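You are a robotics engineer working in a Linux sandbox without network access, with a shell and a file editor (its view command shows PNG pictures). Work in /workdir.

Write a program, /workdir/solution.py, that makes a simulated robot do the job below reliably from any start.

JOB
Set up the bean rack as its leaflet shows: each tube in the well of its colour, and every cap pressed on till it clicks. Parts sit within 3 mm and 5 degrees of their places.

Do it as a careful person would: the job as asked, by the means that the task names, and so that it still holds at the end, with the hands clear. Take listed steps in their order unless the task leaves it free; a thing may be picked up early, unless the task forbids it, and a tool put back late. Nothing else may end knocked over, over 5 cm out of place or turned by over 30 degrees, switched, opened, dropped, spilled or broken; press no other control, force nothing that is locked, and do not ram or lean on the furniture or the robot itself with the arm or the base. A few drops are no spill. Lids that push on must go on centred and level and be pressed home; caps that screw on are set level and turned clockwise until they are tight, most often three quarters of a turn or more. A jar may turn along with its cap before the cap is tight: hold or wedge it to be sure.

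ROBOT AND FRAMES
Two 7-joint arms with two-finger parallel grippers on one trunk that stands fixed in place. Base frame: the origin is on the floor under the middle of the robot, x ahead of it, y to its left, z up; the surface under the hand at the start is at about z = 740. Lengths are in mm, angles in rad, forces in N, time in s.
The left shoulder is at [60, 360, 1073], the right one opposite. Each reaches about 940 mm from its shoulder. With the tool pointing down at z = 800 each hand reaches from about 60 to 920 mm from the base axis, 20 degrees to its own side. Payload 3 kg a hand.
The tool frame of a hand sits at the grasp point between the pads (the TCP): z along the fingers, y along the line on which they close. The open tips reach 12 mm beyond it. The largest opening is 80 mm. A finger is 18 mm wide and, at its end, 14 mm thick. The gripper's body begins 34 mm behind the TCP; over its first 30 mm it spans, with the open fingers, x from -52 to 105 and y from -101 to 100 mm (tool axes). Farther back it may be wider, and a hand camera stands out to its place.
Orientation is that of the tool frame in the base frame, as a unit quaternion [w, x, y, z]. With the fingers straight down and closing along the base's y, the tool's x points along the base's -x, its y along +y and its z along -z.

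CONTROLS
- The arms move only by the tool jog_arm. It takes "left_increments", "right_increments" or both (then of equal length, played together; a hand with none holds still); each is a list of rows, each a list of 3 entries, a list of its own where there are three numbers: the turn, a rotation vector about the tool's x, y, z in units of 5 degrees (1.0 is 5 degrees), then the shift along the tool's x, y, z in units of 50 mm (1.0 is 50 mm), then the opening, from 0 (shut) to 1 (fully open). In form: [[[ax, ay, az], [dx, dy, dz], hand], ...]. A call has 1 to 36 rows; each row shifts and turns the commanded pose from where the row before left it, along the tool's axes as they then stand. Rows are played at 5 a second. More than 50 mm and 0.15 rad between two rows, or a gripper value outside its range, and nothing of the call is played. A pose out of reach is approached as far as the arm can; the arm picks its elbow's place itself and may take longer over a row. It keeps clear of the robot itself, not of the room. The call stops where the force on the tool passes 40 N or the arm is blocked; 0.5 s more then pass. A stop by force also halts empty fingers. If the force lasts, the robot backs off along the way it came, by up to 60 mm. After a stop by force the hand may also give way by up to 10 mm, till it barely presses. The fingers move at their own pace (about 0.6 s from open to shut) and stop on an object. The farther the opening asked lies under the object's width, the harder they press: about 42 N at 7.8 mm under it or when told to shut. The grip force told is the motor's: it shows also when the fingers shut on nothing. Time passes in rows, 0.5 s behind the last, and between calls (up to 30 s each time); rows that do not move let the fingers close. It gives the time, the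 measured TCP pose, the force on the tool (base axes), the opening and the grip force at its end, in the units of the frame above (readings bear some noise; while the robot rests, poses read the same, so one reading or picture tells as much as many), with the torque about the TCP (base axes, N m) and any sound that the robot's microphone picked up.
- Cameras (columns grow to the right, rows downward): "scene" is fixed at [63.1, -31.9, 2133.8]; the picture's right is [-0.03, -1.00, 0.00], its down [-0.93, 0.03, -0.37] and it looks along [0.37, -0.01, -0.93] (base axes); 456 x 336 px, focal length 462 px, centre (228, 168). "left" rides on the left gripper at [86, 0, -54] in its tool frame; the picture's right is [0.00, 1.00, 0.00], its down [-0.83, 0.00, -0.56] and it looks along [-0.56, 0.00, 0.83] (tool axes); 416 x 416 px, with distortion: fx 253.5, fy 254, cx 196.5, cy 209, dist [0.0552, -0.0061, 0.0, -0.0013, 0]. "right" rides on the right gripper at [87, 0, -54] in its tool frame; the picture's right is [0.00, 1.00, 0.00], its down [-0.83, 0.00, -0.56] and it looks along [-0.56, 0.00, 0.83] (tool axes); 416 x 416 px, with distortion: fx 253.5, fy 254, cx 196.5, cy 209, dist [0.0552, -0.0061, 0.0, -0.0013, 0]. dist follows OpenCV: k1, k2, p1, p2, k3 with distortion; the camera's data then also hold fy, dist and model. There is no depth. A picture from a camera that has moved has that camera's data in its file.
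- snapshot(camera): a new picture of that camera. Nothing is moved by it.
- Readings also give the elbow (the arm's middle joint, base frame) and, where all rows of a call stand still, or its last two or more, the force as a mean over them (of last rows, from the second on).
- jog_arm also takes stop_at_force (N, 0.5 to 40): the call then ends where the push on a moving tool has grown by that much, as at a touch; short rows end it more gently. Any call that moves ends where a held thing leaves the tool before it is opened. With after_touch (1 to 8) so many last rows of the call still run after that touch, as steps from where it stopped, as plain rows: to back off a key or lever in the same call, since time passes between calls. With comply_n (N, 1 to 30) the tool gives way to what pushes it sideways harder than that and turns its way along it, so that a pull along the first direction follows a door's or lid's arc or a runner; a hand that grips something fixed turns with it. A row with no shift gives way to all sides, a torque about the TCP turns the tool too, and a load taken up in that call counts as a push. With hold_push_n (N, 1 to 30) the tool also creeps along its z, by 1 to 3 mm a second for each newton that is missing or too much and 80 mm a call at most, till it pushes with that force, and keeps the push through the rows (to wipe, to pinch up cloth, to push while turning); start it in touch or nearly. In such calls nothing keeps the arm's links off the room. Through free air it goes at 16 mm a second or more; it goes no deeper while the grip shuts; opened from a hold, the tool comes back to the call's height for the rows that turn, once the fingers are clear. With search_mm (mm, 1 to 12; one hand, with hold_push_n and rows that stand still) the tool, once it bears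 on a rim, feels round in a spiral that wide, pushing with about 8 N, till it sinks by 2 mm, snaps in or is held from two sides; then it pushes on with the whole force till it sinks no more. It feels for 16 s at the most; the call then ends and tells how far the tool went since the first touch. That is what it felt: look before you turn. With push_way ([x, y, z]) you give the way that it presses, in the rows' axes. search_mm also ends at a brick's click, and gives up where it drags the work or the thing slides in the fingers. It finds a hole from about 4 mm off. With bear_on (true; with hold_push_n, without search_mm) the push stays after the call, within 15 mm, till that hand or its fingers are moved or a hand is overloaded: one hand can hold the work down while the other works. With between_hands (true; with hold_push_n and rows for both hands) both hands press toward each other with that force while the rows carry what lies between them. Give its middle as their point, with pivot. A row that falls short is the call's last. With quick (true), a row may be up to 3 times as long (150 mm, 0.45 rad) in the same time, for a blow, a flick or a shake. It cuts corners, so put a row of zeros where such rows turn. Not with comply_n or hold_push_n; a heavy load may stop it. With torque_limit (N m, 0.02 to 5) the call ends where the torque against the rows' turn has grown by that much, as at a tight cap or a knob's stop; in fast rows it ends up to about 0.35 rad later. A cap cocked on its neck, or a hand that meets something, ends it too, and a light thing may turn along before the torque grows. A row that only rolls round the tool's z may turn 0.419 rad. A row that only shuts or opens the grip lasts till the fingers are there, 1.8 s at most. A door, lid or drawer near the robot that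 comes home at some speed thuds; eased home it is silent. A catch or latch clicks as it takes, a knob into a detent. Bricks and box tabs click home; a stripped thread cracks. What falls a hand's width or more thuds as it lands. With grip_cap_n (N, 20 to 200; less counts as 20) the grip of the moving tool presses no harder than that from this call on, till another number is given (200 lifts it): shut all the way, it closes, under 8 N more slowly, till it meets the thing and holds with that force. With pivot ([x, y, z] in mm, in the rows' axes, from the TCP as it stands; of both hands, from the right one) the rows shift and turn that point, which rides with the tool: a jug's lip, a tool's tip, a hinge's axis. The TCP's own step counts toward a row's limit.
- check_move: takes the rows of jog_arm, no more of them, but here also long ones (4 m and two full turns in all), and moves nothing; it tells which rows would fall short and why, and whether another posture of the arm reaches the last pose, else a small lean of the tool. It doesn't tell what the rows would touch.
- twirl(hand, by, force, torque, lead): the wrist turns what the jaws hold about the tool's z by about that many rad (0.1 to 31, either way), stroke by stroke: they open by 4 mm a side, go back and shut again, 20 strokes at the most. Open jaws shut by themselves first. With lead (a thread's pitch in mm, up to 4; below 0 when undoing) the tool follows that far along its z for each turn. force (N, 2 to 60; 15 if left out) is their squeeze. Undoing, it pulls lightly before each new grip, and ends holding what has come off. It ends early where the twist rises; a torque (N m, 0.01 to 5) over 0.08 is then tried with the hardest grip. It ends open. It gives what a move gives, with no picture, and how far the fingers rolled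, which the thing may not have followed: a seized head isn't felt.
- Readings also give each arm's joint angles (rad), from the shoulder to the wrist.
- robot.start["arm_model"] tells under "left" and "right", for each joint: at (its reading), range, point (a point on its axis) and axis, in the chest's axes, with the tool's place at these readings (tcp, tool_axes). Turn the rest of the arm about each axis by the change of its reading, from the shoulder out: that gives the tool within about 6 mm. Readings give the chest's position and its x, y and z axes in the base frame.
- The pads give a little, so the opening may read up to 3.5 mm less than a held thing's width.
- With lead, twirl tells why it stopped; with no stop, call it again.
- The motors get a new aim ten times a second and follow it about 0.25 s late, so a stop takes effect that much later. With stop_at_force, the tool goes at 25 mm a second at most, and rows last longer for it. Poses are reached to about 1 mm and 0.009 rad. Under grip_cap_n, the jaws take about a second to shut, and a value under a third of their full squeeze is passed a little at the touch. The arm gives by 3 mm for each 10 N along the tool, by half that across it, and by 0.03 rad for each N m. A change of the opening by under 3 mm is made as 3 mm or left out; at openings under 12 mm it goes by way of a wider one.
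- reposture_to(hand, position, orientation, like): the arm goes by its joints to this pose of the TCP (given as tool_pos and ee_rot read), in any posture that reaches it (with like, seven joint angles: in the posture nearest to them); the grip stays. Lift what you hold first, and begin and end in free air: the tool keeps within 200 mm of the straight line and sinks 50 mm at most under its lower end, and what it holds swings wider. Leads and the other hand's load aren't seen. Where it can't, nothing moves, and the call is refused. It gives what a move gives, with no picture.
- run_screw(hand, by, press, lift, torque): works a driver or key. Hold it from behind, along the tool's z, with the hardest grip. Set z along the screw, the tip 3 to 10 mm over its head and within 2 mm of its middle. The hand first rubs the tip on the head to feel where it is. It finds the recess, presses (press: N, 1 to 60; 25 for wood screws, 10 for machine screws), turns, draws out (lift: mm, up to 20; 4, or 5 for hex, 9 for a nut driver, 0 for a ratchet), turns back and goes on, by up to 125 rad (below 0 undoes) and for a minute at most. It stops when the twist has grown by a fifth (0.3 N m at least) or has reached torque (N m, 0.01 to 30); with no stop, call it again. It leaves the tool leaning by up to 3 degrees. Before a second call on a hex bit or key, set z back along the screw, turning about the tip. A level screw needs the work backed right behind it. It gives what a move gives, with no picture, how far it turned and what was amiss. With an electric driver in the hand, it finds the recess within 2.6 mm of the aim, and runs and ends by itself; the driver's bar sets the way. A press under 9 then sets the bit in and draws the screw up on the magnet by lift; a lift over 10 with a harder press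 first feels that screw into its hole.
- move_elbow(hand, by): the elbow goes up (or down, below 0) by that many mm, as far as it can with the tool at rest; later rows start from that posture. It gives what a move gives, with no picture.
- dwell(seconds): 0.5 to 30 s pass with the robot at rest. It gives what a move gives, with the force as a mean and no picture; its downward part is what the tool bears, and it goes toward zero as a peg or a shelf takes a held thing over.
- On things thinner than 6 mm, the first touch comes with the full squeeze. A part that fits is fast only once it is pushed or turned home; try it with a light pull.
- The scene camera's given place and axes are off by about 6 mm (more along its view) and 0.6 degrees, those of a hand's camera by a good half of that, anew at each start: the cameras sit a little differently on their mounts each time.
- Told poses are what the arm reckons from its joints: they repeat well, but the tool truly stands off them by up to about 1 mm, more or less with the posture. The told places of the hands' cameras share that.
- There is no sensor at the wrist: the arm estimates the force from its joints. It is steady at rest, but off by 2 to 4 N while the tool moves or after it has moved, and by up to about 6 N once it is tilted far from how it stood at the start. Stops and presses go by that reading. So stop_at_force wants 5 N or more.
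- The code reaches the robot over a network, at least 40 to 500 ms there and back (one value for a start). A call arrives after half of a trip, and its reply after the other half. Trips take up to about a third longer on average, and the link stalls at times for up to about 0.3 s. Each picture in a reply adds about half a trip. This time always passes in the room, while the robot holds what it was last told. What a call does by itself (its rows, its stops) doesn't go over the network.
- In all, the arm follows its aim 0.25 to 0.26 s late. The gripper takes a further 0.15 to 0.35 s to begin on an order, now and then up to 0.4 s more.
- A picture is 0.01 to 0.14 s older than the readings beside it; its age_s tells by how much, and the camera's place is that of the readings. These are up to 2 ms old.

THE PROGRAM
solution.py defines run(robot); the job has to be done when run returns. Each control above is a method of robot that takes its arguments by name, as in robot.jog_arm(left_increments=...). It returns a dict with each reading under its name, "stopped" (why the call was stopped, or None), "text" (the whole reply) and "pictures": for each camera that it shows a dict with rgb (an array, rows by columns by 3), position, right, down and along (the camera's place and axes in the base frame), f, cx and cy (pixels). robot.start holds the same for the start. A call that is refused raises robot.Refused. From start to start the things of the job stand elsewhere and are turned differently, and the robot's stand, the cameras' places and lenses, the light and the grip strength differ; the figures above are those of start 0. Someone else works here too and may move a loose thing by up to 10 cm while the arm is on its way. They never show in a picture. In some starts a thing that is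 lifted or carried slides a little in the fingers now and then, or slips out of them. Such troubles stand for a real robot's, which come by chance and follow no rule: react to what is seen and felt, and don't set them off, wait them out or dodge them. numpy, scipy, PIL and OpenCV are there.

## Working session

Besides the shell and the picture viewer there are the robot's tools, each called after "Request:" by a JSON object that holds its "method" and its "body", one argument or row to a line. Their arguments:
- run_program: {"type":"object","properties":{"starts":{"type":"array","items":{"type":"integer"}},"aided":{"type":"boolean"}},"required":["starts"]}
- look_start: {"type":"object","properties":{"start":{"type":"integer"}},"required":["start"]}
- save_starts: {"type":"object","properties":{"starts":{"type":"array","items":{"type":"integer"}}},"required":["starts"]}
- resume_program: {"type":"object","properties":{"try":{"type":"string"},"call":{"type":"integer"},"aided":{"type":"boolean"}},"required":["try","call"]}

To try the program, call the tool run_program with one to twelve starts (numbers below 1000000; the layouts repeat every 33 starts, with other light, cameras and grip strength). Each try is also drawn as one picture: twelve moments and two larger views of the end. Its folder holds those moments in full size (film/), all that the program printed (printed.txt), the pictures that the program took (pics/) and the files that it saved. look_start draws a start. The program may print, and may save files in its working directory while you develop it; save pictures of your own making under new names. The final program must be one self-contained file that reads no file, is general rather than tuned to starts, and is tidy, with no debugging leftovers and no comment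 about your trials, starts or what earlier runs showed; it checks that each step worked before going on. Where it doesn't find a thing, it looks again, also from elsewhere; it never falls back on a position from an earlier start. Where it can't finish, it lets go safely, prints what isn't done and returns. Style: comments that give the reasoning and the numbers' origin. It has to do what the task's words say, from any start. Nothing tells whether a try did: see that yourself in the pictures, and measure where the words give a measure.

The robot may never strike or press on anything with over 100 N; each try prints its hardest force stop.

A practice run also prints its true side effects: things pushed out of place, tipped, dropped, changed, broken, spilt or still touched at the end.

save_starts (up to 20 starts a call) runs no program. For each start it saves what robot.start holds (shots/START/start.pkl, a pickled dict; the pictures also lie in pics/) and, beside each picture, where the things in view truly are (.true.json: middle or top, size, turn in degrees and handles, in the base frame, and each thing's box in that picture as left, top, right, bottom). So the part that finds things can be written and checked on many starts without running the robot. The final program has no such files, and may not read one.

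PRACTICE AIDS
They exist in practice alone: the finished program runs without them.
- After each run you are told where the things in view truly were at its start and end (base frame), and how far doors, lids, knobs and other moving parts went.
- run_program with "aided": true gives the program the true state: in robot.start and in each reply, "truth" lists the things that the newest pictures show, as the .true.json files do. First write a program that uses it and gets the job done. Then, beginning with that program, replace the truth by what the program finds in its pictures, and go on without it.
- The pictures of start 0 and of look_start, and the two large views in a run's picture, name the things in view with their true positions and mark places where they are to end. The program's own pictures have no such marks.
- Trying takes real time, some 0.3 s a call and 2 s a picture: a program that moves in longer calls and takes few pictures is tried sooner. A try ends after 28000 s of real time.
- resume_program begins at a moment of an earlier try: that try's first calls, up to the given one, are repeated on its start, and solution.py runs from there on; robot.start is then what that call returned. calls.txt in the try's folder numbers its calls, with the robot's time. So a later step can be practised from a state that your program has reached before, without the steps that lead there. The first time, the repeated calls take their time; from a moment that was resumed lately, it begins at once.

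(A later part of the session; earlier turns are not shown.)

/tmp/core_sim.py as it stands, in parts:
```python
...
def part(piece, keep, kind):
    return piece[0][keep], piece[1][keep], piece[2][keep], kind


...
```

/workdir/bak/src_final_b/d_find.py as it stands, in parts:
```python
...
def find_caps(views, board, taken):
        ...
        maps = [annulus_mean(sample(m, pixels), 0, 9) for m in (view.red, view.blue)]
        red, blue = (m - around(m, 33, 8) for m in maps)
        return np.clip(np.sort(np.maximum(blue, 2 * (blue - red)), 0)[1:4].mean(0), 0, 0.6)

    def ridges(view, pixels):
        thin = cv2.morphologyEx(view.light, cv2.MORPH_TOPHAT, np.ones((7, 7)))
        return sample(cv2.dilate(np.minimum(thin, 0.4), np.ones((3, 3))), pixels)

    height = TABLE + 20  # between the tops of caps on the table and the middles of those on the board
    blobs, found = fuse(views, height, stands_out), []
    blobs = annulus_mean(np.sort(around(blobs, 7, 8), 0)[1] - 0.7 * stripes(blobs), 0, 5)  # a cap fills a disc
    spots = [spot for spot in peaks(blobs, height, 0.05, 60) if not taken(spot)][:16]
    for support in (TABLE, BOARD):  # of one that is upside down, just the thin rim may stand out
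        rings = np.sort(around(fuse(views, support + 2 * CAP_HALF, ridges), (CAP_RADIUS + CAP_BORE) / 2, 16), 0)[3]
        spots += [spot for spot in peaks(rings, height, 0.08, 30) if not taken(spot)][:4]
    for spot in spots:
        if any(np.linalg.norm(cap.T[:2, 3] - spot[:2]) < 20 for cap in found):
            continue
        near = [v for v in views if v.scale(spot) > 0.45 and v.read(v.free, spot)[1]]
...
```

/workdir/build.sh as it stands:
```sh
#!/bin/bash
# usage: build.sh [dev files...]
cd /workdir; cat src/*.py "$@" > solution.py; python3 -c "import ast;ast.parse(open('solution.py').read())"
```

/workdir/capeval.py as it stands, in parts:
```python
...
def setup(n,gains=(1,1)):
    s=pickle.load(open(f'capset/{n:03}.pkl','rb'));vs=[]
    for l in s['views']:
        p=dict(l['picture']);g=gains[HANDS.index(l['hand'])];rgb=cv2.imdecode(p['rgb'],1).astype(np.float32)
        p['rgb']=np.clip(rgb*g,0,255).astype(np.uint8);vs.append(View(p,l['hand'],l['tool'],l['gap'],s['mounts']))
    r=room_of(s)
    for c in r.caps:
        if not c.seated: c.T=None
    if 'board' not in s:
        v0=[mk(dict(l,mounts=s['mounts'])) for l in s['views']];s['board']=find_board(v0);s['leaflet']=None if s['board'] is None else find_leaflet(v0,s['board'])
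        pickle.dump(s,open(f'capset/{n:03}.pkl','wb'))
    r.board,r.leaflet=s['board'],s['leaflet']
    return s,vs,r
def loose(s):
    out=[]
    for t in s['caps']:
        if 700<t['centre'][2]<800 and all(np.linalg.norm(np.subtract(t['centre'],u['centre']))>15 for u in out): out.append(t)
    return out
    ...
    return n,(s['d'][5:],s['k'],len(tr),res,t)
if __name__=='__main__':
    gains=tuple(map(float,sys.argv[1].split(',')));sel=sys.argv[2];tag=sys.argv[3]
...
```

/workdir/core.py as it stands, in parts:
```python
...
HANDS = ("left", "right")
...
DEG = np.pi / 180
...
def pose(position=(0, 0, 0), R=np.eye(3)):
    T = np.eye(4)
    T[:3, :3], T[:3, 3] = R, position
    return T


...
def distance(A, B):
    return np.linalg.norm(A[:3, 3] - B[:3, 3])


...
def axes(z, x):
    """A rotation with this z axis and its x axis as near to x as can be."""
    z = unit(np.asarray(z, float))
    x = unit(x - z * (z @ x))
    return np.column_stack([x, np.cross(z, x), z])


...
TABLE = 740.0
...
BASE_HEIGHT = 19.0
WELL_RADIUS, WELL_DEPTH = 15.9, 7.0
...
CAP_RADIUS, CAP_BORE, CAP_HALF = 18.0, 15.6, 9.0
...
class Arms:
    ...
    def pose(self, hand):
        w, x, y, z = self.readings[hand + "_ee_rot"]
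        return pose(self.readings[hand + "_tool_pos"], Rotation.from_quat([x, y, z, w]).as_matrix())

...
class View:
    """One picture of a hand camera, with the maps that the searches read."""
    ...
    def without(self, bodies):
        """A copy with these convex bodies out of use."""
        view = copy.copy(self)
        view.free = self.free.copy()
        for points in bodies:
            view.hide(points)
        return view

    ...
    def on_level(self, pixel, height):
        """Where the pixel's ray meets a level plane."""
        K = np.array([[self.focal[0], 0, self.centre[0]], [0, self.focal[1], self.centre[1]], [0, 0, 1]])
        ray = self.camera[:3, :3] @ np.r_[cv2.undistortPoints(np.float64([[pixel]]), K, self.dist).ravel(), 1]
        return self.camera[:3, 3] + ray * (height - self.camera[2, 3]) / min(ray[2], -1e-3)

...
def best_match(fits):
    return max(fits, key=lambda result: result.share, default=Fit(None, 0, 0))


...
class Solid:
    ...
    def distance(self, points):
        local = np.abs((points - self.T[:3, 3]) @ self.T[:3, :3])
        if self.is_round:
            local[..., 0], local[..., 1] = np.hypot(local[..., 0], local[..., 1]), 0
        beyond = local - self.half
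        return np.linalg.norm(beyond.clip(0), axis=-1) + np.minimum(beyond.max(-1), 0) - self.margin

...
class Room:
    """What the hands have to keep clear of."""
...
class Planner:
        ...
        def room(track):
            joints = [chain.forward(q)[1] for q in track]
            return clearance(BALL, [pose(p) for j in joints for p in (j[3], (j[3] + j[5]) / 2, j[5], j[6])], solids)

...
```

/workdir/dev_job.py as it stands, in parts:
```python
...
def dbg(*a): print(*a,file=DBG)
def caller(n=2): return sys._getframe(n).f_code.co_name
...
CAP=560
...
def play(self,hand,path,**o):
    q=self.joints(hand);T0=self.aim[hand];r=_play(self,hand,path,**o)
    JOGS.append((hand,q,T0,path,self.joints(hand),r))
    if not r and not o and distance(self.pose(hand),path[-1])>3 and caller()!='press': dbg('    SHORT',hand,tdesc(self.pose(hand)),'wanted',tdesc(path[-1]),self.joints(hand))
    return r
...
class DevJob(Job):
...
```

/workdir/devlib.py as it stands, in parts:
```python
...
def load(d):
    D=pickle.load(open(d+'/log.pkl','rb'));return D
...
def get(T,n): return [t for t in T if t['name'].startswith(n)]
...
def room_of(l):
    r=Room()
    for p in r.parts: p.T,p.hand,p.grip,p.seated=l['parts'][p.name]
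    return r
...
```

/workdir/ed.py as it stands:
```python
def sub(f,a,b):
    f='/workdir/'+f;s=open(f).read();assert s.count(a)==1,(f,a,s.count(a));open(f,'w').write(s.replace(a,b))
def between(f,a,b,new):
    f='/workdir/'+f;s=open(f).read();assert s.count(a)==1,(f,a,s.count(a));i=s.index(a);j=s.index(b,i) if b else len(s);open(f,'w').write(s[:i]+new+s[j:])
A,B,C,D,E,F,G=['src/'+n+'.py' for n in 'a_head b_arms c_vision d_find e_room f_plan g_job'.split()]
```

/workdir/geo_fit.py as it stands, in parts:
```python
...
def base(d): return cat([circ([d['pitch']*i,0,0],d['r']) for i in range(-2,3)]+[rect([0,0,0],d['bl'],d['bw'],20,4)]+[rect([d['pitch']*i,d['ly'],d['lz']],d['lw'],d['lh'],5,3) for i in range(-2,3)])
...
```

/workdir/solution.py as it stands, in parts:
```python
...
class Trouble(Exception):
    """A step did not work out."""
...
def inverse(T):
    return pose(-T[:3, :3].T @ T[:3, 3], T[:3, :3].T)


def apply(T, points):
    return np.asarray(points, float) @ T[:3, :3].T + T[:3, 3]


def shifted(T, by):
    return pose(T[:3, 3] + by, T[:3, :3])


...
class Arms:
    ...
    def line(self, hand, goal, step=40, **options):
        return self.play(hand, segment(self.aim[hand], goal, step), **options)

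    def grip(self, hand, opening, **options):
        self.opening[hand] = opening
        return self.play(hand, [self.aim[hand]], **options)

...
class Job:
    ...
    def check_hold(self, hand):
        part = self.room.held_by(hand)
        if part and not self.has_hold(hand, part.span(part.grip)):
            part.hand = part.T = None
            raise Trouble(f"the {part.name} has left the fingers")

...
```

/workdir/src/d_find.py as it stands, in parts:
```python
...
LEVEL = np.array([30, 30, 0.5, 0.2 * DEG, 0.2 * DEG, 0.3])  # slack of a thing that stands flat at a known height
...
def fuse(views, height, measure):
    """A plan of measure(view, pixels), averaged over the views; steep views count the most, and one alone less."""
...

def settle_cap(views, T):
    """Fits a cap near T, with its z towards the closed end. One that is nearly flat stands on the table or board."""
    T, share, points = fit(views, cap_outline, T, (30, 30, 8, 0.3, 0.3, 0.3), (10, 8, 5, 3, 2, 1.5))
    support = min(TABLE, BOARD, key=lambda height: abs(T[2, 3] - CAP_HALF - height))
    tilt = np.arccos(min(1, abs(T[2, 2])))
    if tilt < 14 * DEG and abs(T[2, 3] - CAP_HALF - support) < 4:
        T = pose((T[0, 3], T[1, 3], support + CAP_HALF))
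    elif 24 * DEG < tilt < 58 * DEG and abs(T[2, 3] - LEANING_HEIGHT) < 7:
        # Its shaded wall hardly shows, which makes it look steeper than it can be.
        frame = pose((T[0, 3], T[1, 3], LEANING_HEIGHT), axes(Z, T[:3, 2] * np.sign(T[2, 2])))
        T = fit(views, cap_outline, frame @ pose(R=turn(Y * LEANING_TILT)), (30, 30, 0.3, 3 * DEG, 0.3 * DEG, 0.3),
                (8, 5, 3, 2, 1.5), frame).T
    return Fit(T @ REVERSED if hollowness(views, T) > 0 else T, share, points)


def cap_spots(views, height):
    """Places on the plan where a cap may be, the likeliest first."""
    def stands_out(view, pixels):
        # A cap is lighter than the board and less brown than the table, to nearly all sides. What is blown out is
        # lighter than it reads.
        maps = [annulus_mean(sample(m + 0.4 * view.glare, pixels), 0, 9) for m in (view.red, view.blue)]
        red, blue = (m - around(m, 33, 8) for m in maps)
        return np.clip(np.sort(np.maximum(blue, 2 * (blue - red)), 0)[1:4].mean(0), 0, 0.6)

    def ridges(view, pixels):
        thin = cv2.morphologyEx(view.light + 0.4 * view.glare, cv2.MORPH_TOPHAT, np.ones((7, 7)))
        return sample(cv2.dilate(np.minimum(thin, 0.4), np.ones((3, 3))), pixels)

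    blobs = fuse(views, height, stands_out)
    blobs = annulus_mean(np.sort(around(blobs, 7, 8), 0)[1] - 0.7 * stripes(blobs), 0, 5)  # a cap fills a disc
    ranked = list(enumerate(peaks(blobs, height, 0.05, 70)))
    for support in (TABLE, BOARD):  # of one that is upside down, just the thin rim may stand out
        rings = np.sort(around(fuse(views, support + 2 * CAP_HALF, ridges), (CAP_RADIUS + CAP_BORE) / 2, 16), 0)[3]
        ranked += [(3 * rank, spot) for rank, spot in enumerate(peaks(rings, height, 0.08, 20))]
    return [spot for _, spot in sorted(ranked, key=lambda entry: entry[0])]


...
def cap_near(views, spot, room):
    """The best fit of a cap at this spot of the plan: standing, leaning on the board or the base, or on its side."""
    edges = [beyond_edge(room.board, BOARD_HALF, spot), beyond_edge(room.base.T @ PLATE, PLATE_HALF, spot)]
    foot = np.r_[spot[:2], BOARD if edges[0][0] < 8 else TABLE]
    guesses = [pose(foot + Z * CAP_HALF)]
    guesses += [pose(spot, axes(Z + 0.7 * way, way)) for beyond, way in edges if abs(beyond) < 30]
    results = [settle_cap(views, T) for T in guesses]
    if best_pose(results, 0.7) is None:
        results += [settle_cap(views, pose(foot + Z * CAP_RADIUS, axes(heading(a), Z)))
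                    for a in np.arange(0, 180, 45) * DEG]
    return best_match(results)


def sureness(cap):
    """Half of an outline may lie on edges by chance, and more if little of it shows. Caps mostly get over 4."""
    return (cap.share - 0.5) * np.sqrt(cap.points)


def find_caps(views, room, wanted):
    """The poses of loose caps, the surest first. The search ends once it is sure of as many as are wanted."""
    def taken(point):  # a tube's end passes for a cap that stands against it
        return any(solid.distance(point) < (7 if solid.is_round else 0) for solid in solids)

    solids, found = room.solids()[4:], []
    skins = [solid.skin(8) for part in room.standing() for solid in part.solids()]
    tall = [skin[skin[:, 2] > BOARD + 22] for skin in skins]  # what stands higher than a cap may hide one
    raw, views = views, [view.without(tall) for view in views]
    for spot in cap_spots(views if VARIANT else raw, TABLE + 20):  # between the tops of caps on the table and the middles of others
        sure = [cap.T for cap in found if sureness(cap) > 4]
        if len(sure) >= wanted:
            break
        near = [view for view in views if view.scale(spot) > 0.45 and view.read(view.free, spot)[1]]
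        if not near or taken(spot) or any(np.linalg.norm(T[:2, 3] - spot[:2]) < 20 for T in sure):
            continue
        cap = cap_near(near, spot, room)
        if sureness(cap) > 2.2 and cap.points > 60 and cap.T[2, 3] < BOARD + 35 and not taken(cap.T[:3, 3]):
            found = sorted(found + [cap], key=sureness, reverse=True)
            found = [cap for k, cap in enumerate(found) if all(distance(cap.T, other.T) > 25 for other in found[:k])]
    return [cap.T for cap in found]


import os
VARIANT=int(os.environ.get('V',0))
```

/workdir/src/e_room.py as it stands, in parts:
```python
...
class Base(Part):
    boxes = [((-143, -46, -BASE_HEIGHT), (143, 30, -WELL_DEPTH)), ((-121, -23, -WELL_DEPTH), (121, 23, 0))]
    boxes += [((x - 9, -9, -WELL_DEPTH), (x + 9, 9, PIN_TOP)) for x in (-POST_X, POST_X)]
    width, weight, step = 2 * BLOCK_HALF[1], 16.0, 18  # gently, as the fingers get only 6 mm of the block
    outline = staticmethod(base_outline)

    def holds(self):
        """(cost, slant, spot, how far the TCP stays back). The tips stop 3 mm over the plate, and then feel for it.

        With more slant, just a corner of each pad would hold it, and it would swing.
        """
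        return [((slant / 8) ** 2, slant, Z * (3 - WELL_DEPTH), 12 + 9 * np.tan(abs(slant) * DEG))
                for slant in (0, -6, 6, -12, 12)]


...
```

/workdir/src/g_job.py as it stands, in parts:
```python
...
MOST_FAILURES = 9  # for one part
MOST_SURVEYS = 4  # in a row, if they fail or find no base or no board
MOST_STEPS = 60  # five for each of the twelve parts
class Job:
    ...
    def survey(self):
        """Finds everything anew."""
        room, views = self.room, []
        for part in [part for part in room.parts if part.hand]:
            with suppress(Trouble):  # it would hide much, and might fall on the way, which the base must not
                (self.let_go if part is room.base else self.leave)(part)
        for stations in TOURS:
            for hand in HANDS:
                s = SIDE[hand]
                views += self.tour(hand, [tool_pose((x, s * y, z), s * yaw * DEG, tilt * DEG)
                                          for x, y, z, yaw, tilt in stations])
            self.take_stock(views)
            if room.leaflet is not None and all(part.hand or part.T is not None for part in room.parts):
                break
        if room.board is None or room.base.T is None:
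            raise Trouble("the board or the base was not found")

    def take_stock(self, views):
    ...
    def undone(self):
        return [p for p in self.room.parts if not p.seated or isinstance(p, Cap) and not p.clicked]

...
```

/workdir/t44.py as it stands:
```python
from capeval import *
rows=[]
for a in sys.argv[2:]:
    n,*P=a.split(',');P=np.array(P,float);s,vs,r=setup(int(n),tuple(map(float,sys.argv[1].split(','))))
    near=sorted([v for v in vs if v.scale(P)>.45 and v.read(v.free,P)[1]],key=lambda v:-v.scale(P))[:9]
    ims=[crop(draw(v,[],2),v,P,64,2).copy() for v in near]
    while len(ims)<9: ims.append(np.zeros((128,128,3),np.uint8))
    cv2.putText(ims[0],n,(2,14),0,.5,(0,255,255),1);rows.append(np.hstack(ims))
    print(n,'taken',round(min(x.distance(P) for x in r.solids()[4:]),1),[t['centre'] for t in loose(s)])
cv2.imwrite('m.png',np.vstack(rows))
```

View /workdir/m.png

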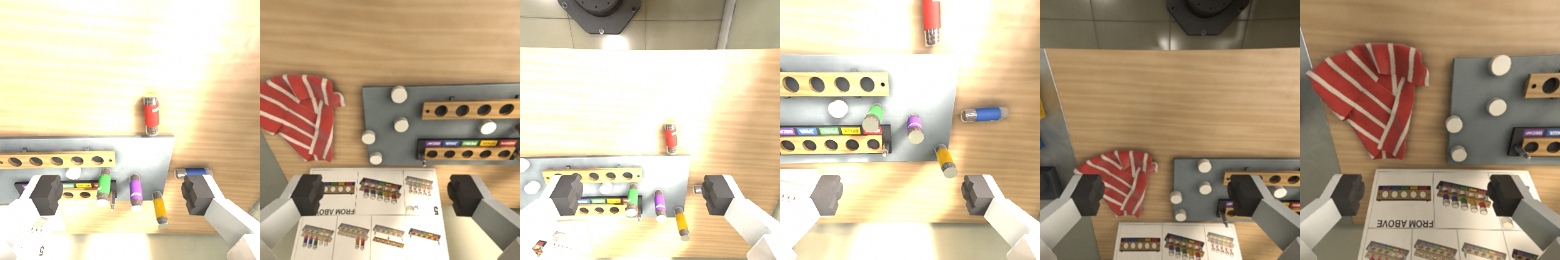

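```bash
cd /workdir && cat > e3.py <<'E'
from ed import *
sub(D,"""    guesses = [pose(foot + Z * CAP_HALF)]
    guesses += [pose(spot, axes(Z + 0.7 * way, way)) for beyond, way in edges if abs(beyond) < 30]
    results = [settle_cap(views, T) for T in guesses]
""","""    standing = pose(foot + Z * CAP_HALF)
    leaning = [pose(spot, axes(Z + 0.7 * way, way)) for beyond, way in edges if abs(beyond) < 30]
    results = [settle_cap(views, T) for T in [standing] + leaning]
""")
sub(D,"""                    for a in np.arange(0, 180, 45) * DEG]
    return best_match(results)
""","""                    for a in np.arange(0, 180, 45) * DEG]
    plain, best = settle_cap(views, standing, LEVEL), best_match(results)
    return best if best.share > plain.share + 0.07 else plain  # a fit that may tilt always finds a few more edges
""")
sub(D,"def settle_cap(views, T):","def settle_cap(views, T, slack=(30, 30, 8, 0.3, 0.3, 0.3)):")
sub(D,"T, (30, 30, 8, 0.3, 0.3, 0.3), (10, 8,","T, slack, (10, 8,")
E
python3 e3.py; cat > stock.py <<'E'
from capeval import *
def one(a):
    n,g=a;s=pickle.load(open(f'capset/{n:03}.pkl','rb'));job=Job.__new__(Job);job.room=r=Room();job.mounts={h:np.eye(4) for h in HANDS};job.calibrated=False;vs=[]
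    for l in s['views']:
        p=dict(l['picture']);rgb=cv2.imdecode(p['rgb'],1).astype(np.float32);p['rgb']=np.clip(rgb*g[HANDS.index(l['hand'])],0,255).astype(np.uint8)
        vs.append(View(p,l['hand'],l['tool'],l['gap'],job.mounts))
    job.take_stock(vs);ref=room_of(s);out=[]
    if r.board is None: out.append('no board')
    elif s.get('board') is not None and distance(r.board,s['board'])>6: out.append(f"board {distance(r.board,s['board']):.0f}")
    if r.leaflet is None: out.append('no leaflet')
    elif s.get('leaflet') is not None and distance(r.leaflet,s['leaflet'])>25: out.append(f"leaflet {distance(r.leaflet,s['leaflet']):.0f}")
    for p,q in zip(r.parts[:7],ref.parts):
        if p.T is None: out.append('no '+p.name)
        elif q.T is not None and (distance(p.T,q.T)>4 or p.T[:3,2]@q.T[:3,2]<.95): out.append(f'{p.name} {distance(p.T,q.T):.0f} {p.T[:3,2]@q.T[:3,2]:.1f}')
    for t in loose(s):
        c=min([c.T for c in r.caps if c.T is not None],key=lambda T:np.linalg.norm(T[:3,3]-t['centre']),default=np.eye(4));d=np.linalg.norm(c[:3,3]-t['centre'])
        tilt=np.degrees(np.arccos(np.clip(c[2,2],-1,1)))
        if d>12: out.append('cap miss')
        elif d>4.5 or abs(tilt-t['tilt'])>20: out.append(f"cap off {d:.0f} {tilt:.0f}/{t['tilt']}")
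    dm=max(np.linalg.norm((job.mounts[h]-s['mounts'][h])[:3,3]) for h in HANDS)
    if dm>1.5: out.append(f'mount {dm:.1f}')
    return n,s['d'][5:],g,out
if __name__=='__main__':
    seen={}
    for n in range(237):
        s=pickle.load(open(f'capset/{n:03}.pkl','rb'))
        if s['k']==0 and s['d'][5:8] not in('024','025'): seen[int(s['d'].split('start')[1])%33]=n
    ns=sorted(seen.values());G=[tuple(map(float,a.split(','))) for a in sys.argv[1:]]
    with mp.Pool(2) as P:
        R=P.map(one,[(n,G[k%len(G)]) for k,n in enumerate(ns)],chunksize=1)
    print(len(R),'layouts');[print(*x) for x in R if x[3]]
E
export OMP_NUM_THREADS=1; V=1 python3 capeval.py 2.1,2.1 s8 n22 v | grep -v '^40 \|^128 '; V=1 timeout 480 python3 stock.py 2.1,1 1,2.1
```

```text
surveys 31 caps 140 {'off': 4, 'miss': 8, 'false': 3, 'late': 1} cpu 8.9
24 016_start4 2 off [869.0, 45.0, 749.0] 180 2.1 0
104 018_start88 0 miss [631.0, -115.0, 765.0] 0
168 020_start130 0 off [699.0, -327.0, 765.0] 0 5.2 5
200 022_start118 0 late [713.0, -101.0, 765.0] 0
200 022_start118 0 false [752.0, 213.0, 758.0] 0.8
216 026_start137 1 off [456.0, -253.0, 749.0] 180 0.4 0
240 028_start1012 9 miss [720, 117, 765] 0
33 layouts
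182 021_start106 (1.0, 2.1) ['cap miss', 'cap miss', 'cap miss']
186 021_start111 (2.1, 1.0) ['no yellow tube']
203 022_start120 (1.0, 2.1) ['leaflet 52', 'cap off 5 22/35']
215 026_start137 (1.0, 2.1) ['cap off 1 0/180']
221 026_start141 (1.0, 2.1) ['leaflet 53', 'cap miss', 'cap miss', 'cap miss', 'mount 7.3']
235 026_start162 (2.1, 1.0) ['mount 2.8']
```

```bash
cd /workdir && cat > cmpce.py <<'E'
import pickle,sys,collections
A,B=[pickle.load(open(f'ce_{t}.pkl','rb')) for t in sys.argv[1:3]]
for n in B:
    if A.get(n) and B[n]:
        a,b=[[x for x in R[n][3] if x[0]!='extra'] for R in (A,B)]
        if [x[0] for x in a]!=[x[0] for x in b]: print(n,B[n][0],'old',a,'new',b)
E
export OMP_NUM_THREADS=1; V=1 python3 capeval.py 1,1 all new1; python3 cmpce.py old new1 | sed 's/np.float64//g' | cut -c1-400
```

```text
surveys 241 caps 1051 {'miss': 14, 'false': 23, 'extra': 2, 'off': 1} cpu 2.9
19 016_start1 old [] new [('miss', [698.0, -184.0, 765.0], 0), ('miss', [685.0, -255.0, 765.0], 0), ('false', [244.0, 28.0, 786.0], (1.0)), ('false', [240.0, 88.0, 783.0], (1.0))]
40 017_start68 old [('miss', [664.0, -279.0, 765.0], 0), ('miss', [532.0, -266.0, 765.0], 0), ('miss', [497.0, -23.0, 758.0], 35), ('miss', [586.0, -186.0, 765.0], 0), ('miss', [660.0, -81.0, 765.0], 0), ('miss', [654.0, -366.0, 749.0], 0)] new [('miss', [664.0, -279.0, 765.0], 0), ('miss', [532.0, -266.0, 765.0], 0), ('miss', [586.0, -186.0, 765.0], 0), ('miss', [660.0, -81.0, 765.0], 0), ('miss'
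57 017_start72 old [('miss', [472.0, -169.0, 749.0], 0), ('miss', [463.0, -26.0, 749.0], 0)] new [('miss', [472.0, -169.0, 749.0], 0)]
210 025_start1019 old [('miss', [420.0, -110.0, 749.0], 1), ('false', [348.0, -550.0, 759.0], (-0.4))] new []
```

```bash
cd /workdir && export OMP_NUM_THREADS=1; python3 -c "
from capeval import *
s,vs,r=setup(19);print([(p.name[:5],p.seated,p.hand,None if p.T is None else p.T[:3,3]) for p in room_of(s).parts]);print([(t['centre'],t['tilt']) for t in s['caps']])"; python3 t44.py 1,1 19,244,28,786 19,240,88,783 19,698,-184,765
```

```text
[('base', True, None, array([317.6,   0.4, 759.5])), ('guide', np.True_, None, array([317.1,   0.6, 801.6])), ('red t', np.True_, None, array([315.9, -99.4, 798.8])), ('yello', np.False_, None, array([317.2, -49.4, 799.3])), ('green', np.True_, None, array([316.5,   0.6, 799.1])), ('blue ', np.False_, None, None), ('purpl', np.False_, None, None), ('cap f', np.False_, None, array([ 602.7, -276.2,  765. ])), ('cap f', np.False_, None, array([ 684.8, -254. ,  765. ])), ('cap f', np.False_, None, array([ 697.5, -182.9,  765. ])), ('cap f', np.False_, None, array([ 497.2, -196.7,  756.1])), ('cap f', np.False_, None, array([ 542.5, -262.2,  765. ]))]
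[([698.0, -184.0, 765.0], 0), ([685.0, -255.0, 765.0], 0), ([497.0, -197.0, 758.0], 36), ([603.0, -277.0, 765.0], 0), ([543.0, -263.0, 765.0], 0)]
19 taken 48.2 [[698.0, -184.0, 765.0], [685.0, -255.0, 765.0], [497.0, -197.0, 758.0], [603.0, -277.0, 765.0], [543.0, -263.0, 765.0]]
19 taken 53.2 [[698.0, -184.0, 765.0], [685.0, -255.0, 765.0], [497.0, -197.0, 758.0], [603.0, -277.0, 765.0], [543.0, -263.0, 765.0]]
19 taken 113.6 [[698.0, -184.0, 765.0], [685.0, -255.0, 765.0], [497.0, -197.0, 758.0], [603.0, -277.0, 765.0], [543.0, -263.0, 765.0]]
```

View /workdir/m.png

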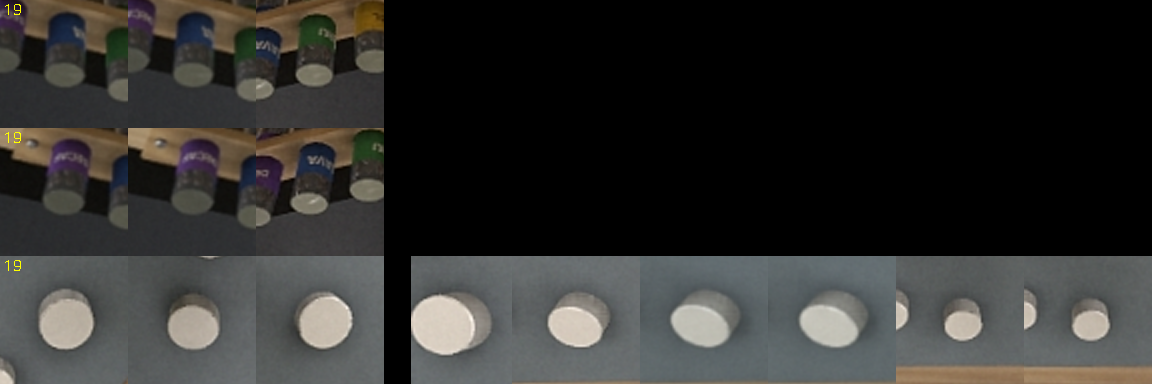

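```bash
cd /workdir && cat > e4.py <<'E'
from ed import *
sub(D,'''"""The poses of loose caps, the surest first. The search ends once it is sure of as many as are wanted."""''','''"""The poses of loose caps, the surest first. Unlikely spots are tried only while it is sure of too few."""''')
between(D,"    raw, views = views,","        near = [view","""    views = [view.without(tall) for view in views]
    for rank, spot in enumerate(cap_spots(views)):
        sure = [cap.T for cap in found if sureness(cap) > 4]
        if rank > 24 and len(sure) >= wanted:
            break
""")
sub(D,"def cap_spots(views, height):","def cap_spots(views):")
sub(D,"    blobs = fuse(views, height, stands_out)\n","    height = TABLE + 20  # between the tops of caps on the table and the middles of those on the board\n    blobs = fuse(views, height, stands_out)\n")
sub(D,"\n\nimport os\nVARIANT=int(os.environ.get('V',0))\n","")
sub(G,"""            if room.leaflet is not None and all(part.hand or part.T is not None for part in room.parts):
                break
""","""            # What has failed twice may have been mistaken for something else.
            if room.leaflet is not None and all(p.hand or p.T is not None and p.failures < 2 for p in self.undone()):
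                break
""")
sub('src/e_room.py',"""    boxes = [((-143, -46, -BASE_HEIGHT), (143, 30, -WELL_DEPTH)), ((-121""","""    boxes = [((-143, -46, -BASE_HEIGHT), (143, 30, -WELL_DEPTH)), ((-121""")
E
python3 e4.py; tail -75 src/d_find.py; grep -n "PLATE" src/*.py; export OMP_NUM_THREADS=1; python3 capeval.py 1,1 19,57,210,237,238,239,240 x v
```

```text
        T = fit(views, cap_outline, frame @ pose(R=turn(Y * LEANING_TILT)), (30, 30, 0.3, 3 * DEG, 0.3 * DEG, 0.3),
                (8, 5, 3, 2, 1.5), frame).T
    return Fit(T @ REVERSED if hollowness(views, T) > 0 else T, share, points)


def cap_spots(views):
    """Places on the plan where a cap may be, the likeliest first."""
    def stands_out(view, pixels):
        # A cap is lighter than the board and less brown than the table, to nearly all sides. What is blown out is
        # lighter than it reads.
        maps = [annulus_mean(sample(m + 0.4 * view.glare, pixels), 0, 9) for m in (view.red, view.blue)]
        red, blue = (m - around(m, 33, 8) for m in maps)
        return np.clip(np.sort(np.maximum(blue, 2 * (blue - red)), 0)[1:4].mean(0), 0, 0.6)

    def ridges(view, pixels):
        thin = cv2.morphologyEx(view.light + 0.4 * view.glare, cv2.MORPH_TOPHAT, np.ones((7, 7)))
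        return sample(cv2.dilate(np.minimum(thin, 0.4), np.ones((3, 3))), pixels)

    height = TABLE + 20  # between the tops of caps on the table and the middles of those on the board
    blobs = fuse(views, height, stands_out)
    blobs = annulus_mean(np.sort(around(blobs, 7, 8), 0)[1] - 0.7 * stripes(blobs), 0, 5)  # a cap fills a disc
    ranked = list(enumerate(peaks(blobs, height, 0.05, 70)))
    for support in (TABLE, BOARD):  # of one that is upside down, just the thin rim may stand out
        rings = np.sort(around(fuse(views, support + 2 * CAP_HALF, ridges), (CAP_RADIUS + CAP_BORE) / 2, 16), 0)[3]
        ranked += [(3 * rank, spot) for rank, spot in enumerate(peaks(rings, height, 0.08, 20))]
    return [spot for _, spot in sorted(ranked, key=lambda entry: entry[0])]


def beyond_edge(slab, half, spot):
    """How far the spot lies outside a rectangle in the frame `slab`, and the way out over its nearest edge."""
    local = apply(inverse(slab), spot)[:2]
    k = (np.abs(local) - half).argmax()
    return abs(local[k]) - half[k], slab[:3, k] * np.sign(local[k])


def cap_near(views, spot, room):
    """The best fit of a cap at this spot of the plan: standing, leaning on the board or the base, or on its side."""
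    edges = [beyond_edge(room.board, BOARD_HALF, spot), beyond_edge(room.base.T @ PLATE, PLATE_HALF, spot)]
    foot = np.r_[spot[:2], BOARD if edges[0][0] < 8 else TABLE]
    standing = pose(foot + Z * CAP_HALF)
    leaning = [pose(spot, axes(Z + 0.7 * way, way)) for beyond, way in edges if abs(beyond) < 30]
    results = [settle_cap(views, T) for T in [standing] + leaning]
    if best_pose(results, 0.7) is None:
        results += [settle_cap(views, pose(foot + Z * CAP_RADIUS, axes(heading(a), Z)))
                    for a in np.arange(0, 180, 45) * DEG]
    plain, best = settle_cap(views, standing, LEVEL), best_match(results)
    return best if best.share > plain.share + 0.07 else plain  # a fit that may tilt always finds a few more edges


def sureness(cap):
    """Half of an outline may lie on edges by chance, and more if little of it shows. Caps mostly get over 4."""
    return (cap.share - 0.5) * np.sqrt(cap.points)


def find_caps(views, room, wanted):
    """The poses of loose caps, the surest first. Unlikely spots are tried only while it is sure of too few."""
    def taken(point):  # a tube's end passes for a cap that stands against it
        return any(solid.distance(point) < (7 if solid.is_round else 0) for solid in solids)

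    solids, found = room.solids()[4:], []
    skins = [solid.skin(8) for part in room.standing() for solid in part.solids()]
    tall = [skin[skin[:, 2] > BOARD + 22] for skin in skins]  # what stands higher than a cap may hide one
    views = [view.without(tall) for view in views]
    for rank, spot in enumerate(cap_spots(views)):
        sure = [cap.T for cap in found if sureness(cap) > 4]
        if rank > 24 and len(sure) >= wanted:
            break
        near = [view for view in views if view.scale(spot) > 0.45 and view.read(view.free, spot)[1]]
        if not near or taken(spot) or any(np.linalg.norm(T[:2, 3] - spot[:2]) < 20 for T in sure):
            continue
        cap = cap_near(near, spot, room)
        if sureness(cap) > 2.2 and cap.points > 60 and cap.T[2, 3] < BOARD + 35 and not taken(cap.T[:3, 3]):
            found = sorted(found + [cap], key=sureness, reverse=True)
            found = [cap for k, cap in enumerate(found) if all(distance(cap.T, other.T) > 25 for other in found[:k])]
    return [cap.T for cap in found]
src/a_parts.py:16:PLATE, PLATE_HALF = pose((0, -8, -WELL_DEPTH)), (143.0, 38.0)  # the middle of the upper face of the plate under it
src/d_find.py:309:    edges = [beyond_edge(room.board, BOARD_HALF, spot), beyond_edge(room.base.T @ PLATE, PLATE_HALF, spot)]
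surveys 7 caps 23 {'extra': 3, 'miss': 1} cpu 10.0
57 017_start72 1 miss [472.0, -169.0, 749.0] 0
```

```bash
cd /workdir && sed -n 1,215p src/f_plan.py; cat dev_resume.py dev_drop.py
```

```text
# ---------------------------------------------------------------- planning
# Costs only rank choices. A unit is about what 25 degrees of lean, a tight opening or 12 s more of travel are worth.

HOVER = 90.0     # from this far back, the point between the pads' way lies in the middle of the picture
TRAVEL = 10.0    # clearance on the way: the arm cuts corners a little
SPARES = np.array([12, 7])  # how much wider than a part the fingers open, if there is room and if there is not
SEATING_LEAN, MOST_LEAN = 32 * DEG, 52 * DEG  # of the hand: at the rack, where it has to feel well, and anywhere
BALL = np.array([[0, 0, 0, 75.0]])  # encloses the arm round its elbow, forearm and wrist joints
# Here the upper arm stands upright, so the joints can go back to their usual angles with the elbow at rest.
PARK = {hand: tool_pose((605, 330 * SIDE[hand], 1170), -60 * DEG * SIDE[hand]) for hand in HANDS}
ARM_ROOT = {hand: np.array([60, 360 * SIDE[hand]]) for hand in HANDS}  # the shoulders, seen from above
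MEETINGS = [(490, 0, z) for z in (880, 930, 980)]  # where a part changes hands: low, in case it falls
RACK = np.array([(-143, -46, -BASE_HEIGHT), (143, 46, 90)])  # the room that it takes up, whichever way it faces

State = namedtuple("State", "tool joints")
Move = namedtuple("Move", "cost hand tool opening route end stroke", defaults=[None])  # the route ends short of `tool`
Site = namedtuple("Site", "cost T on_it blocking")  # blocking: the parts on it, and tall ones on the way to it


def backed(tool):
    return tool @ pose(-Z * HOVER)


def bare(points):
    """A skin without thickness."""
    return np.c_[points, np.zeros(len(points))]


def awkwardness(hand, tool):
    """A cheap guess of how badly the pose suits the arm, whose last joint is midway with the camera 45 degrees out."""
    _, yaw = lean_and_yaw(tool)
    x, y = tool[:2, 3] - ARM_ROOT[hand]
    natural = np.arctan2(y, x) - 45 * DEG * SIDE[hand]
    return (wrapped(yaw - natural) / (130 * DEG)) ** 2 + max(0, -SIDE[hand] * tool[1, 3] / 100)


def has_room(hand, tool):
    """Whether the pose is far enough from the other arm, which is parked."""
    return SIDE[hand] * tool[1, 3] > -170


def crowding(room):
    return 2 * ramp(room, 8, 0) ** 2


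def cheapest(options, work_out, enough=4):
    """The best result of work_out(*option) over options that begin with a lower bound of its cost."""
    results = []
    for option in sorted(options, key=lambda option: option[0]):
        if len(results) == enough or any(result.cost <= option[0] for result in results):
            break
        results += filter(None, [work_out(*option)])
    return min(results, key=lambda result: result.cost, default=None)


def second_holds(part, grip):
    """(cost, pose in the holding tool's frame) of the ways for the other hand to take a part by its upper end."""
    holder = [Solid(np.eye(4), box) for box in hand_boxes(part.width)]
    for cost, grasp in part.grasps():
        if grasp[2, 2] < -np.cos(13 * DEG):
            hold = grip @ grasp
            room = clearance(hand_skin(part.width + SPARES[0]), segment(backed(hold), hold, 30), holder)
            if room > 1:
                yield cost + crowding(room), hold


def poses_behind(part, way):
    """(cost, tool pose) of the shut fingers just short of the part, to push it this way."""
    skin, body, solids = hand_skin(0)[:, :3], part.skin(part.T), part.solids()
    tips, low, top = skin[skin[:, 2] > -20], body[:, 2].min(), body[:, 2].max()
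    steps = ((part.T[:3, 3] - body) @ way).max() + np.arange(45, -20, -1.5)
    for quarter, lean, aside in itertools.product(range(4), (0, -20, 20, -35, 35, -50, 50), (0, -25, 25)):
        R = turn((np.cross(Z, way) * lean + way * aside) * DEG) @ turn(Z * quarter * np.pi / 2) @ axes(-Z, way)
        lowest = (tips @ R.T)[:, 2].min()
        for height in np.arange(low + 3, min(top - 6, low + 24), 4):  # a low push does not tip the part
            tool = pose((*part.T[:2, 3], height - lowest), R)
            points = apply(tool, tips) - steps[:, None, None] * way
            touching = np.min([solid.distance(points).min(1) for solid in solids], 0) < 0.5
            if touching.any():
                cost = (lean / 25) ** 2 + (aside / 15) ** 2 + (height - low) / 10 + quarter % 2
                yield cost, shifted(tool, -way * (steps[touching][0] + 1.5))


@contextmanager
def imagined(part, by):
    """Lets the part count as shifted for a while."""
    true, part.T = part.T, shifted(part.T, by)
    try:
        yield
    finally:
        part.T = true


class Planner:
    """Chooses grasps and ways that keep clear of the room and within the arms' reach. The idle arm is parked."""

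    def __init__(self, arms, room):
        self.arms, self.room = arms, room

    def state(self, hand):
        return State(self.arms.aim[hand], self.arms.joints(hand))

    def follow(self, hand, state, path, solids):
        """The state at the path's end, if the arm can follow it and keeps clear itself."""
        chain = self.arms.chain[hand]
        track = chain.follow(state.joints, path)
        if track is None:
            return None

        def room(track):
            joints = [chain.forward(q)[1] for q in track]
            return clearance(BALL, [pose(p) for j in joints for p in (j[3], (j[3] + j[5]) / 2, j[5], j[6])], solids)

        least = room(track[::-3])  # an arm that is too near already may still move away
        return State(path[-1], track[-1]) if least > 0 or least > room([state.joints]) - 3 else None

    def strain(self, hand, state):
        """A cost for joints near their ends and for a nearly straight elbow."""
        low, high = self.arms.chain[hand].range.T
        return (ramp(np.minimum(state.joints - low, high - state.joints), 0.4, 0.1).sum()
                + 2 * ramp(state.joints[3], 1.0, 0.65))

    def route(self, hand, state, goal, opening, solids, load=None, grip=None):
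        """The lowest clear way: straight, or up, across and down. Returns its rows and the state at its end."""
        skin, step, start = hand_skin(opening), 40, state.tool
        if load:
            skin, step = np.vstack([skin, bare(load.skin(grip))]), load.step
        if not is_clear(skin, [goal], solids):
            return None, None
        top = max(start[2, 3], goal[2, 3])
        levels = [[shifted(T, Z * (top + rise - T[2, 3])) for T in (start, goal)] for rise in range(0, 260, 20)]
        for long_way in [False] if load is self.room.base else [False, True]:  # just its short way has been cleared
            if self.arms.chain[hand].follow(state.joints, segment(start, goal, 80, long_way)) is None:
                continue
            for a, b in [(start, goal)] + levels:
                if (is_clear(skin, [a, b], solids, TRAVEL)
                        and is_clear(skin, segment(a, b, 20, long_way), solids, TRAVEL)):
                    # A row at rest in each corner lets the arm catch up.
                    path = segment(start, a, step) + [a] + segment(a, b, step, long_way) + [b] + segment(b, goal, step)
                    end = self.follow(hand, state, path, solids)
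                    if end and is_clear(skin, segment(b, goal, 15), solids):
                        return path, end
                    break
        return None, None

    def reach(self, cost, hand, state, tool, hover, openings, solids, load=None, grip=None):
        """The move that brings the fingers straight from `hover` to `tool`, with the first opening that fits."""
        for extra, opening in enumerate(openings):
            skin = hand_skin(opening)
            if not (is_clear(skin, [tool], solids) and is_clear(skin, segment(hover, tool, 12), solids)):
                continue
            route, end = self.route(hand, state, hover, opening, solids, load, grip)
            end = end and self.follow(hand, end, segment(hover, tool, 45), solids)
            if end is None:
                return None
            # The table, the board and the part itself are bound to be near, and are known well.
            others = [s for s in solids[2:] if s.distance(tool[:3, 3]) > 8]
            cost += extra + crowding(clearance(skin, segment(hover, tool, 30), others))
            return Move(cost + self.strain(hand, end) + len(route) / 60, hand, tool, opening, route, end)
        return None

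    def put(self, part, places, hand, state, grip, most_lean=SEATING_LEAN):
        """How to bring a held part to one of the places, each a (cost, pose)."""
        solids, options = self.room.solids(without=[part]), []
        for cost, place in places:
            tool = place @ inverse(grip)
            if lean_of(tool) < most_lean:
                options.append((cost + (lean_of(tool) / (25 * DEG)) ** 2 + awkwardness(hand, tool), tool))

        def work_out(cost, tool):
            over = shifted(tool, Z * part.hover)
            return self.reach(cost, hand, state, tool, over, part.span(grip) + SPARES, solids, part, grip)

        return cheapest(options, work_out, enough=3)

    def grasp_options(self, part, solids, spare=SPARES[1]):
        """(cost, tool pose) of the grasps that have room, the cheapest first within each width."""
        by_span = {}
        for cost, grasp in part.grasps():
            tool = part.T @ grasp
            if -tool[2, 2] > np.cos(MOST_LEAN):
                by_span.setdefault(part.span(grasp), []).append((cost + (lean_of(tool) / (25 * DEG)) ** 2, tool))
        for span, options in by_span.items():
            yield from fitting(hand_skin(span + spare), options, solids)

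    def pick(self, part, places, without=(), enough=12):
        """How to take a part, if possible so that the same hand can bring it to one of the places."""
        solids, options = self.room.solids(without), []
        for (cost, tool), hand in itertools.product(self.grasp_options(part, solids), HANDS):
            # Whether the part can be put straight in its place shows in its slant; else it has to change hands.
            askew = tool[:3, 2] @ part.T[:3, 2] > -np.cos(SEATING_LEAN)
            if has_room(hand, tool):
                options.append((cost + 6 * askew + awkwardness(hand, tool), hand, tool, askew))

        def work_out(cost, hand, tool, askew):
            grip = inverse(tool) @ part.T
            move = self.reach(cost, hand, self.state(hand), tool, backed(tool), part.span(grip) + SPARES, solids)
            if move is None:
                return None
            skin = apply(tool, hand_skin(move.opening)[:, :3])
            extra = 5 * self.room.clutter(skin[np.argsort(skin[:, 2])[:200]])
            if places and (askew or not self.put(part, places, hand, move.end, grip)):
                # If it cannot be handed over either, it can at least be left at a better place.
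                extra += 6 * (not askew) + 15 * (not part.is_round or next(second_holds(part, grip), None) is None)
            return move._replace(cost=move.cost + extra)

        best = cheapest(options, work_out, enough)
        if places and best and best.cost > 12:  # the nearer hand has crowded out the other, which may do better
            other = cheapest([option for option in options if option[1] != best.hand], work_out, enough)
            best = other if other and other.cost < best.cost else best
        return best

    def shove(self, part):

ARM_MODEL={'left': {'at': [0.01379, -0.23789, -0.00698, 2.4206, 0.00087, 0.96098, 0.01047], 'range': [[-2.86234, 2.86234], [-1.72788, 1.72788], [-2.86234, 2.86234], [0.10472, 3.03687], [-2.86234, 2.86234], [-0.57596, 3.12414], [-3.64774, 2.07694]], 'point': [[60.0, 360.0, 0.0], [60.0, 360.0, 0.0], [-14.5, 361.0, 307.1], [65.7, 360.5, 326.5], [427.4, 357.7, 173.5], [427.4, 357.7, 173.5], [515.2, 356.9, 66.3]], 'axis': [[0.0, 0.0, -1.0], [0.0138, 0.9999, 0.0], [0.2357, -0.0033, -0.9718], [0.0071, 1.0, -0.0016], [-0.8185, 0.0067, 0.5744], [0.0066, 1.0, -0.0023], [0.002, 0.0023, 1.0]], 'slides': [False, False, False, False, False, False, False], 'tcp': [515.0, 356.6, -33.7], 'tool_axes': [[-1.0, -0.0038, 0.002], [-0.0038, 1.0, -0.0023], [-0.002, -0.0023, -1.0]]}, 'right': {'at': [0.1871, 0.21206, 0.08936, 1.84935, -0.02147, 1.08123, 0.28466], 'range': [[-2.86234, 2.86234], [-1.72788, 1.72788], [-2.86234, 2.86234], [0.10472, 3.03687], [-2.86234, 2.86234], [-0.57596, 3.12414], [-3.64774, 2.07694]], 'point': [[60.0, -360.0, 0.0], [60.0, -360.0, 0.0], [125.3, -347.6, 308.9], [202.9, -325.5, 291.6], [565.9, -221.2, 183.8], [565.9, -221.2, 183.8], [650.3, -196.5, 76.8]], 'axis': [[0.0, 0.0, 1.0], [-0.186, 0.9826, 0.0], [0.2068,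 0.0391, 0.9776], [-0.2709, 0.9624, 0.0188], [0.847, 0.2476, -0.4704], [-0.2806, 0.9598, -0.0001], [-0.0001, -0.0002, -1.0]], 'slides': [False, False, False, False, False, False, False], 'tcp': [650.3, -196.5, -23.2], 'tool_axes': [[-1.0, 0.0002, 0.0001], [0.0002, 1.0, -0.0002], [-0.0001, -0.0002, -1.0]]}}
_run=run
def run(robot):
    if 'arm_model' not in robot.start: robot.start['arm_model']=ARM_MODEL
    _run(robot)
_put=Planner.put
def put(self,part,places,hand,state,grip,*a):
    r=_put(self,part,places,hand,state,grip,*a)
    if part is self.room.base and caller()=='line_up':
        dbg('    put base',len(places),r is not None)
        pickle.dump((self.room.board,self.room.leaflet,self.room.wood,{x.name:(x.T,x.hand,x.grip,x.seated) for x in self.room.parts},hand,tuple(state)),open('case.pkl','wb'))
    return r
Planner.put=put
CAP=75

# stress test: let go of the held part now and then
RNG=None;DROPS=[0];CAP=800
def carry(self,hand,path):
    global RNG
    if RNG is None: RNG=np.random.default_rng(int(abs(np.sum(self.robot.start['left_tool_pos']))*1000+np.sum(self.robot.start['pictures']['scene']['rgb'][::7,::7])))
    part=self.room.held_by(hand)
    if part and DROPS[0]<4 and part is not self.room.base:
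        for k in range(1,len(path)-1):
            if RNG.random()<(0.022 if part is self.room.bar else 0.011):
                DROPS[0]+=1;a=self.arms
                n=k%33;a.play(hand,path[:k-n]) if k>n else None
                p=path[k-n:k+3];rows=a.rows(hand,p)
                for r in rows[n:]: r[2]=(part.width+8)/80
                a.note(self.robot.jog_arm(**{hand+'_increments':rows}));a.aim[hand]=a.pose(hand)
                dbg('    DROP',part.name,(path[k]@part.grip)[:3,3]);a.play(hand,[shifted(a.aim[hand],Z*30)]);a.grip(hand,0)
                self.check_hold(hand);raise Trouble('drop failed')
    return Job.carry(self,hand,path)
DevJob.carry=carry
```

```bash
cd /workdir && cat > dev_cdrop.py <<'E'

# stress test: let go of caps beside or over the rack
RNG=None;DROPS=[0];CAP=700
def line_up(self,part,places,*a):
    global RNG
    if RNG is None: RNG=np.random.default_rng(int(abs(np.sum(self.robot.start['left_tool_pos']))*1000+np.sum(self.robot.start['pictures']['scene']['rgb'][::7,::7])))
    r=Job.line_up(self,part,places,*a)
    if r and isinstance(part,Cap) and caller()=='install' and DROPS[0]<3 and RNG.random()<.6:
        DROPS[0]+=1;hand=part.hand;a=self.arms;B=self.room.base.T
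        goal=shifted(a.aim[hand],B[:3,1]*RNG.choice([-1,1])*RNG.uniform(15,55)+B[:3,0]*RNG.uniform(-25,25))
        a.line(hand,goal,15);dbg('    DROP',part.name,apply(inverse(B),(goal@part.grip)[:3,3]))
        a.grip(hand,part.width+10);a.play(hand,[shifted(a.aim[hand],Z*30)]);a.grip(hand,0)
        self.check_hold(hand);raise Trouble('drop failed')
    return r
DevJob.line_up=line_up
E
./build.sh dev_job.py && wc -l solution.py
```

```text
2315 solution.py
```

Request:
{"method": "run_program", "body": {
  "starts": [1012],
  "aided": true
}}

```text
start 1012: the program ran to its end; ended at 757 s after 363 calls; force stops 0; side effects: none; picture: runs/029_start1012/film.png
truly, at the start (base frame, mm): bean rack base middle [801.0, 89.0, 788.0], turned -89.0 degrees; oak guide bar middle [667.0, 87.0, 770.0], turned -89.0 degrees; red bean tube middle [547.0, 312.0, 755.0], turned 99.0 degrees; yellow bean tube middle [827.0, 358.0, 803.0], turned 94.0 degrees; green bean tube middle [722.0, 203.0, 804.0], turned -20.0 degrees; blue bean tube middle [735.0, 449.0, 755.0], turned -176.0 degrees; purple bean tube middle [746.0, 284.0, 803.0], turned -80.0 degrees; tube cap middle [713.0, -105.0, 765.0], turned 83.0 degrees; tube cap middle [755.0, -193.0, 765.0], turned 169.0 degrees; tube cap middle [835.0, -175.0, 765.0], turned -163.0 degrees; tube cap middle [631.0, -115.0, 765.0], turned -83.0 degrees; tube cap middle [720.0, 117.0, 765.0], turned 2.0 degrees; rack parts board middle [742.0, 88.0, 752.0], turned -89.0 degrees; red napkin middle [703.0, -379.0, 748.0], its own corners [[672.0, -252.0, 741.0], [741.0, -434.0, 754.0], [719.0, -332.0, 755.0], [830.0, -385.0, 749.0]], 36% lying open
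truly, at the end (base frame, mm): bean rack base middle [436.0, -141.0, 772.0], turned -89.0 degrees; oak guide bar middle [442.0, -141.0, 797.0], turned -89.0 degrees; red bean tube middle [440.0, -40.0, 800.0], turned -123.0 degrees; yellow bean tube middle [442.0, -90.0, 800.0], turned 64.0 degrees; green bean tube middle [443.0, -141.0, 800.0], turned -81.0 degrees; blue bean tube middle [444.0, -190.0, 800.0], turned -77.0 degrees; purple bean tube middle [444.0, -242.0, 800.0], turned 12.0 degrees; tube cap middle [442.0, -90.0, 842.0], turned 100.0 degrees; tube cap middle [443.0, -141.0, 842.0], turned 156.0 degrees; tube cap middle [444.0, -190.0, 842.0], turned -115.0 degrees; tube cap middle [440.0, -40.0, 842.0], turned -52.0 degrees; tube cap middle [444.0, -242.0, 842.0], turned -42.0 degrees; red napkin middle [703.0, -379.0, 748.0], its own corners [[672.0, -252.0, 741.0], [741.0, -434.0, 754.0], [719.0, -332.0, 755.0], [830.0, -385.0, 749.0]], 36% lying open
Trouble: the guide bar has left the fingers
Trouble: the purple tube has left the fingers
The rack is set up, and all five caps have clicked.
```

```bash
cd /workdir && ./build.sh dev_job.py dev_cdrop.py && wc -l solution.py
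```

```text
2330 solution.py
```

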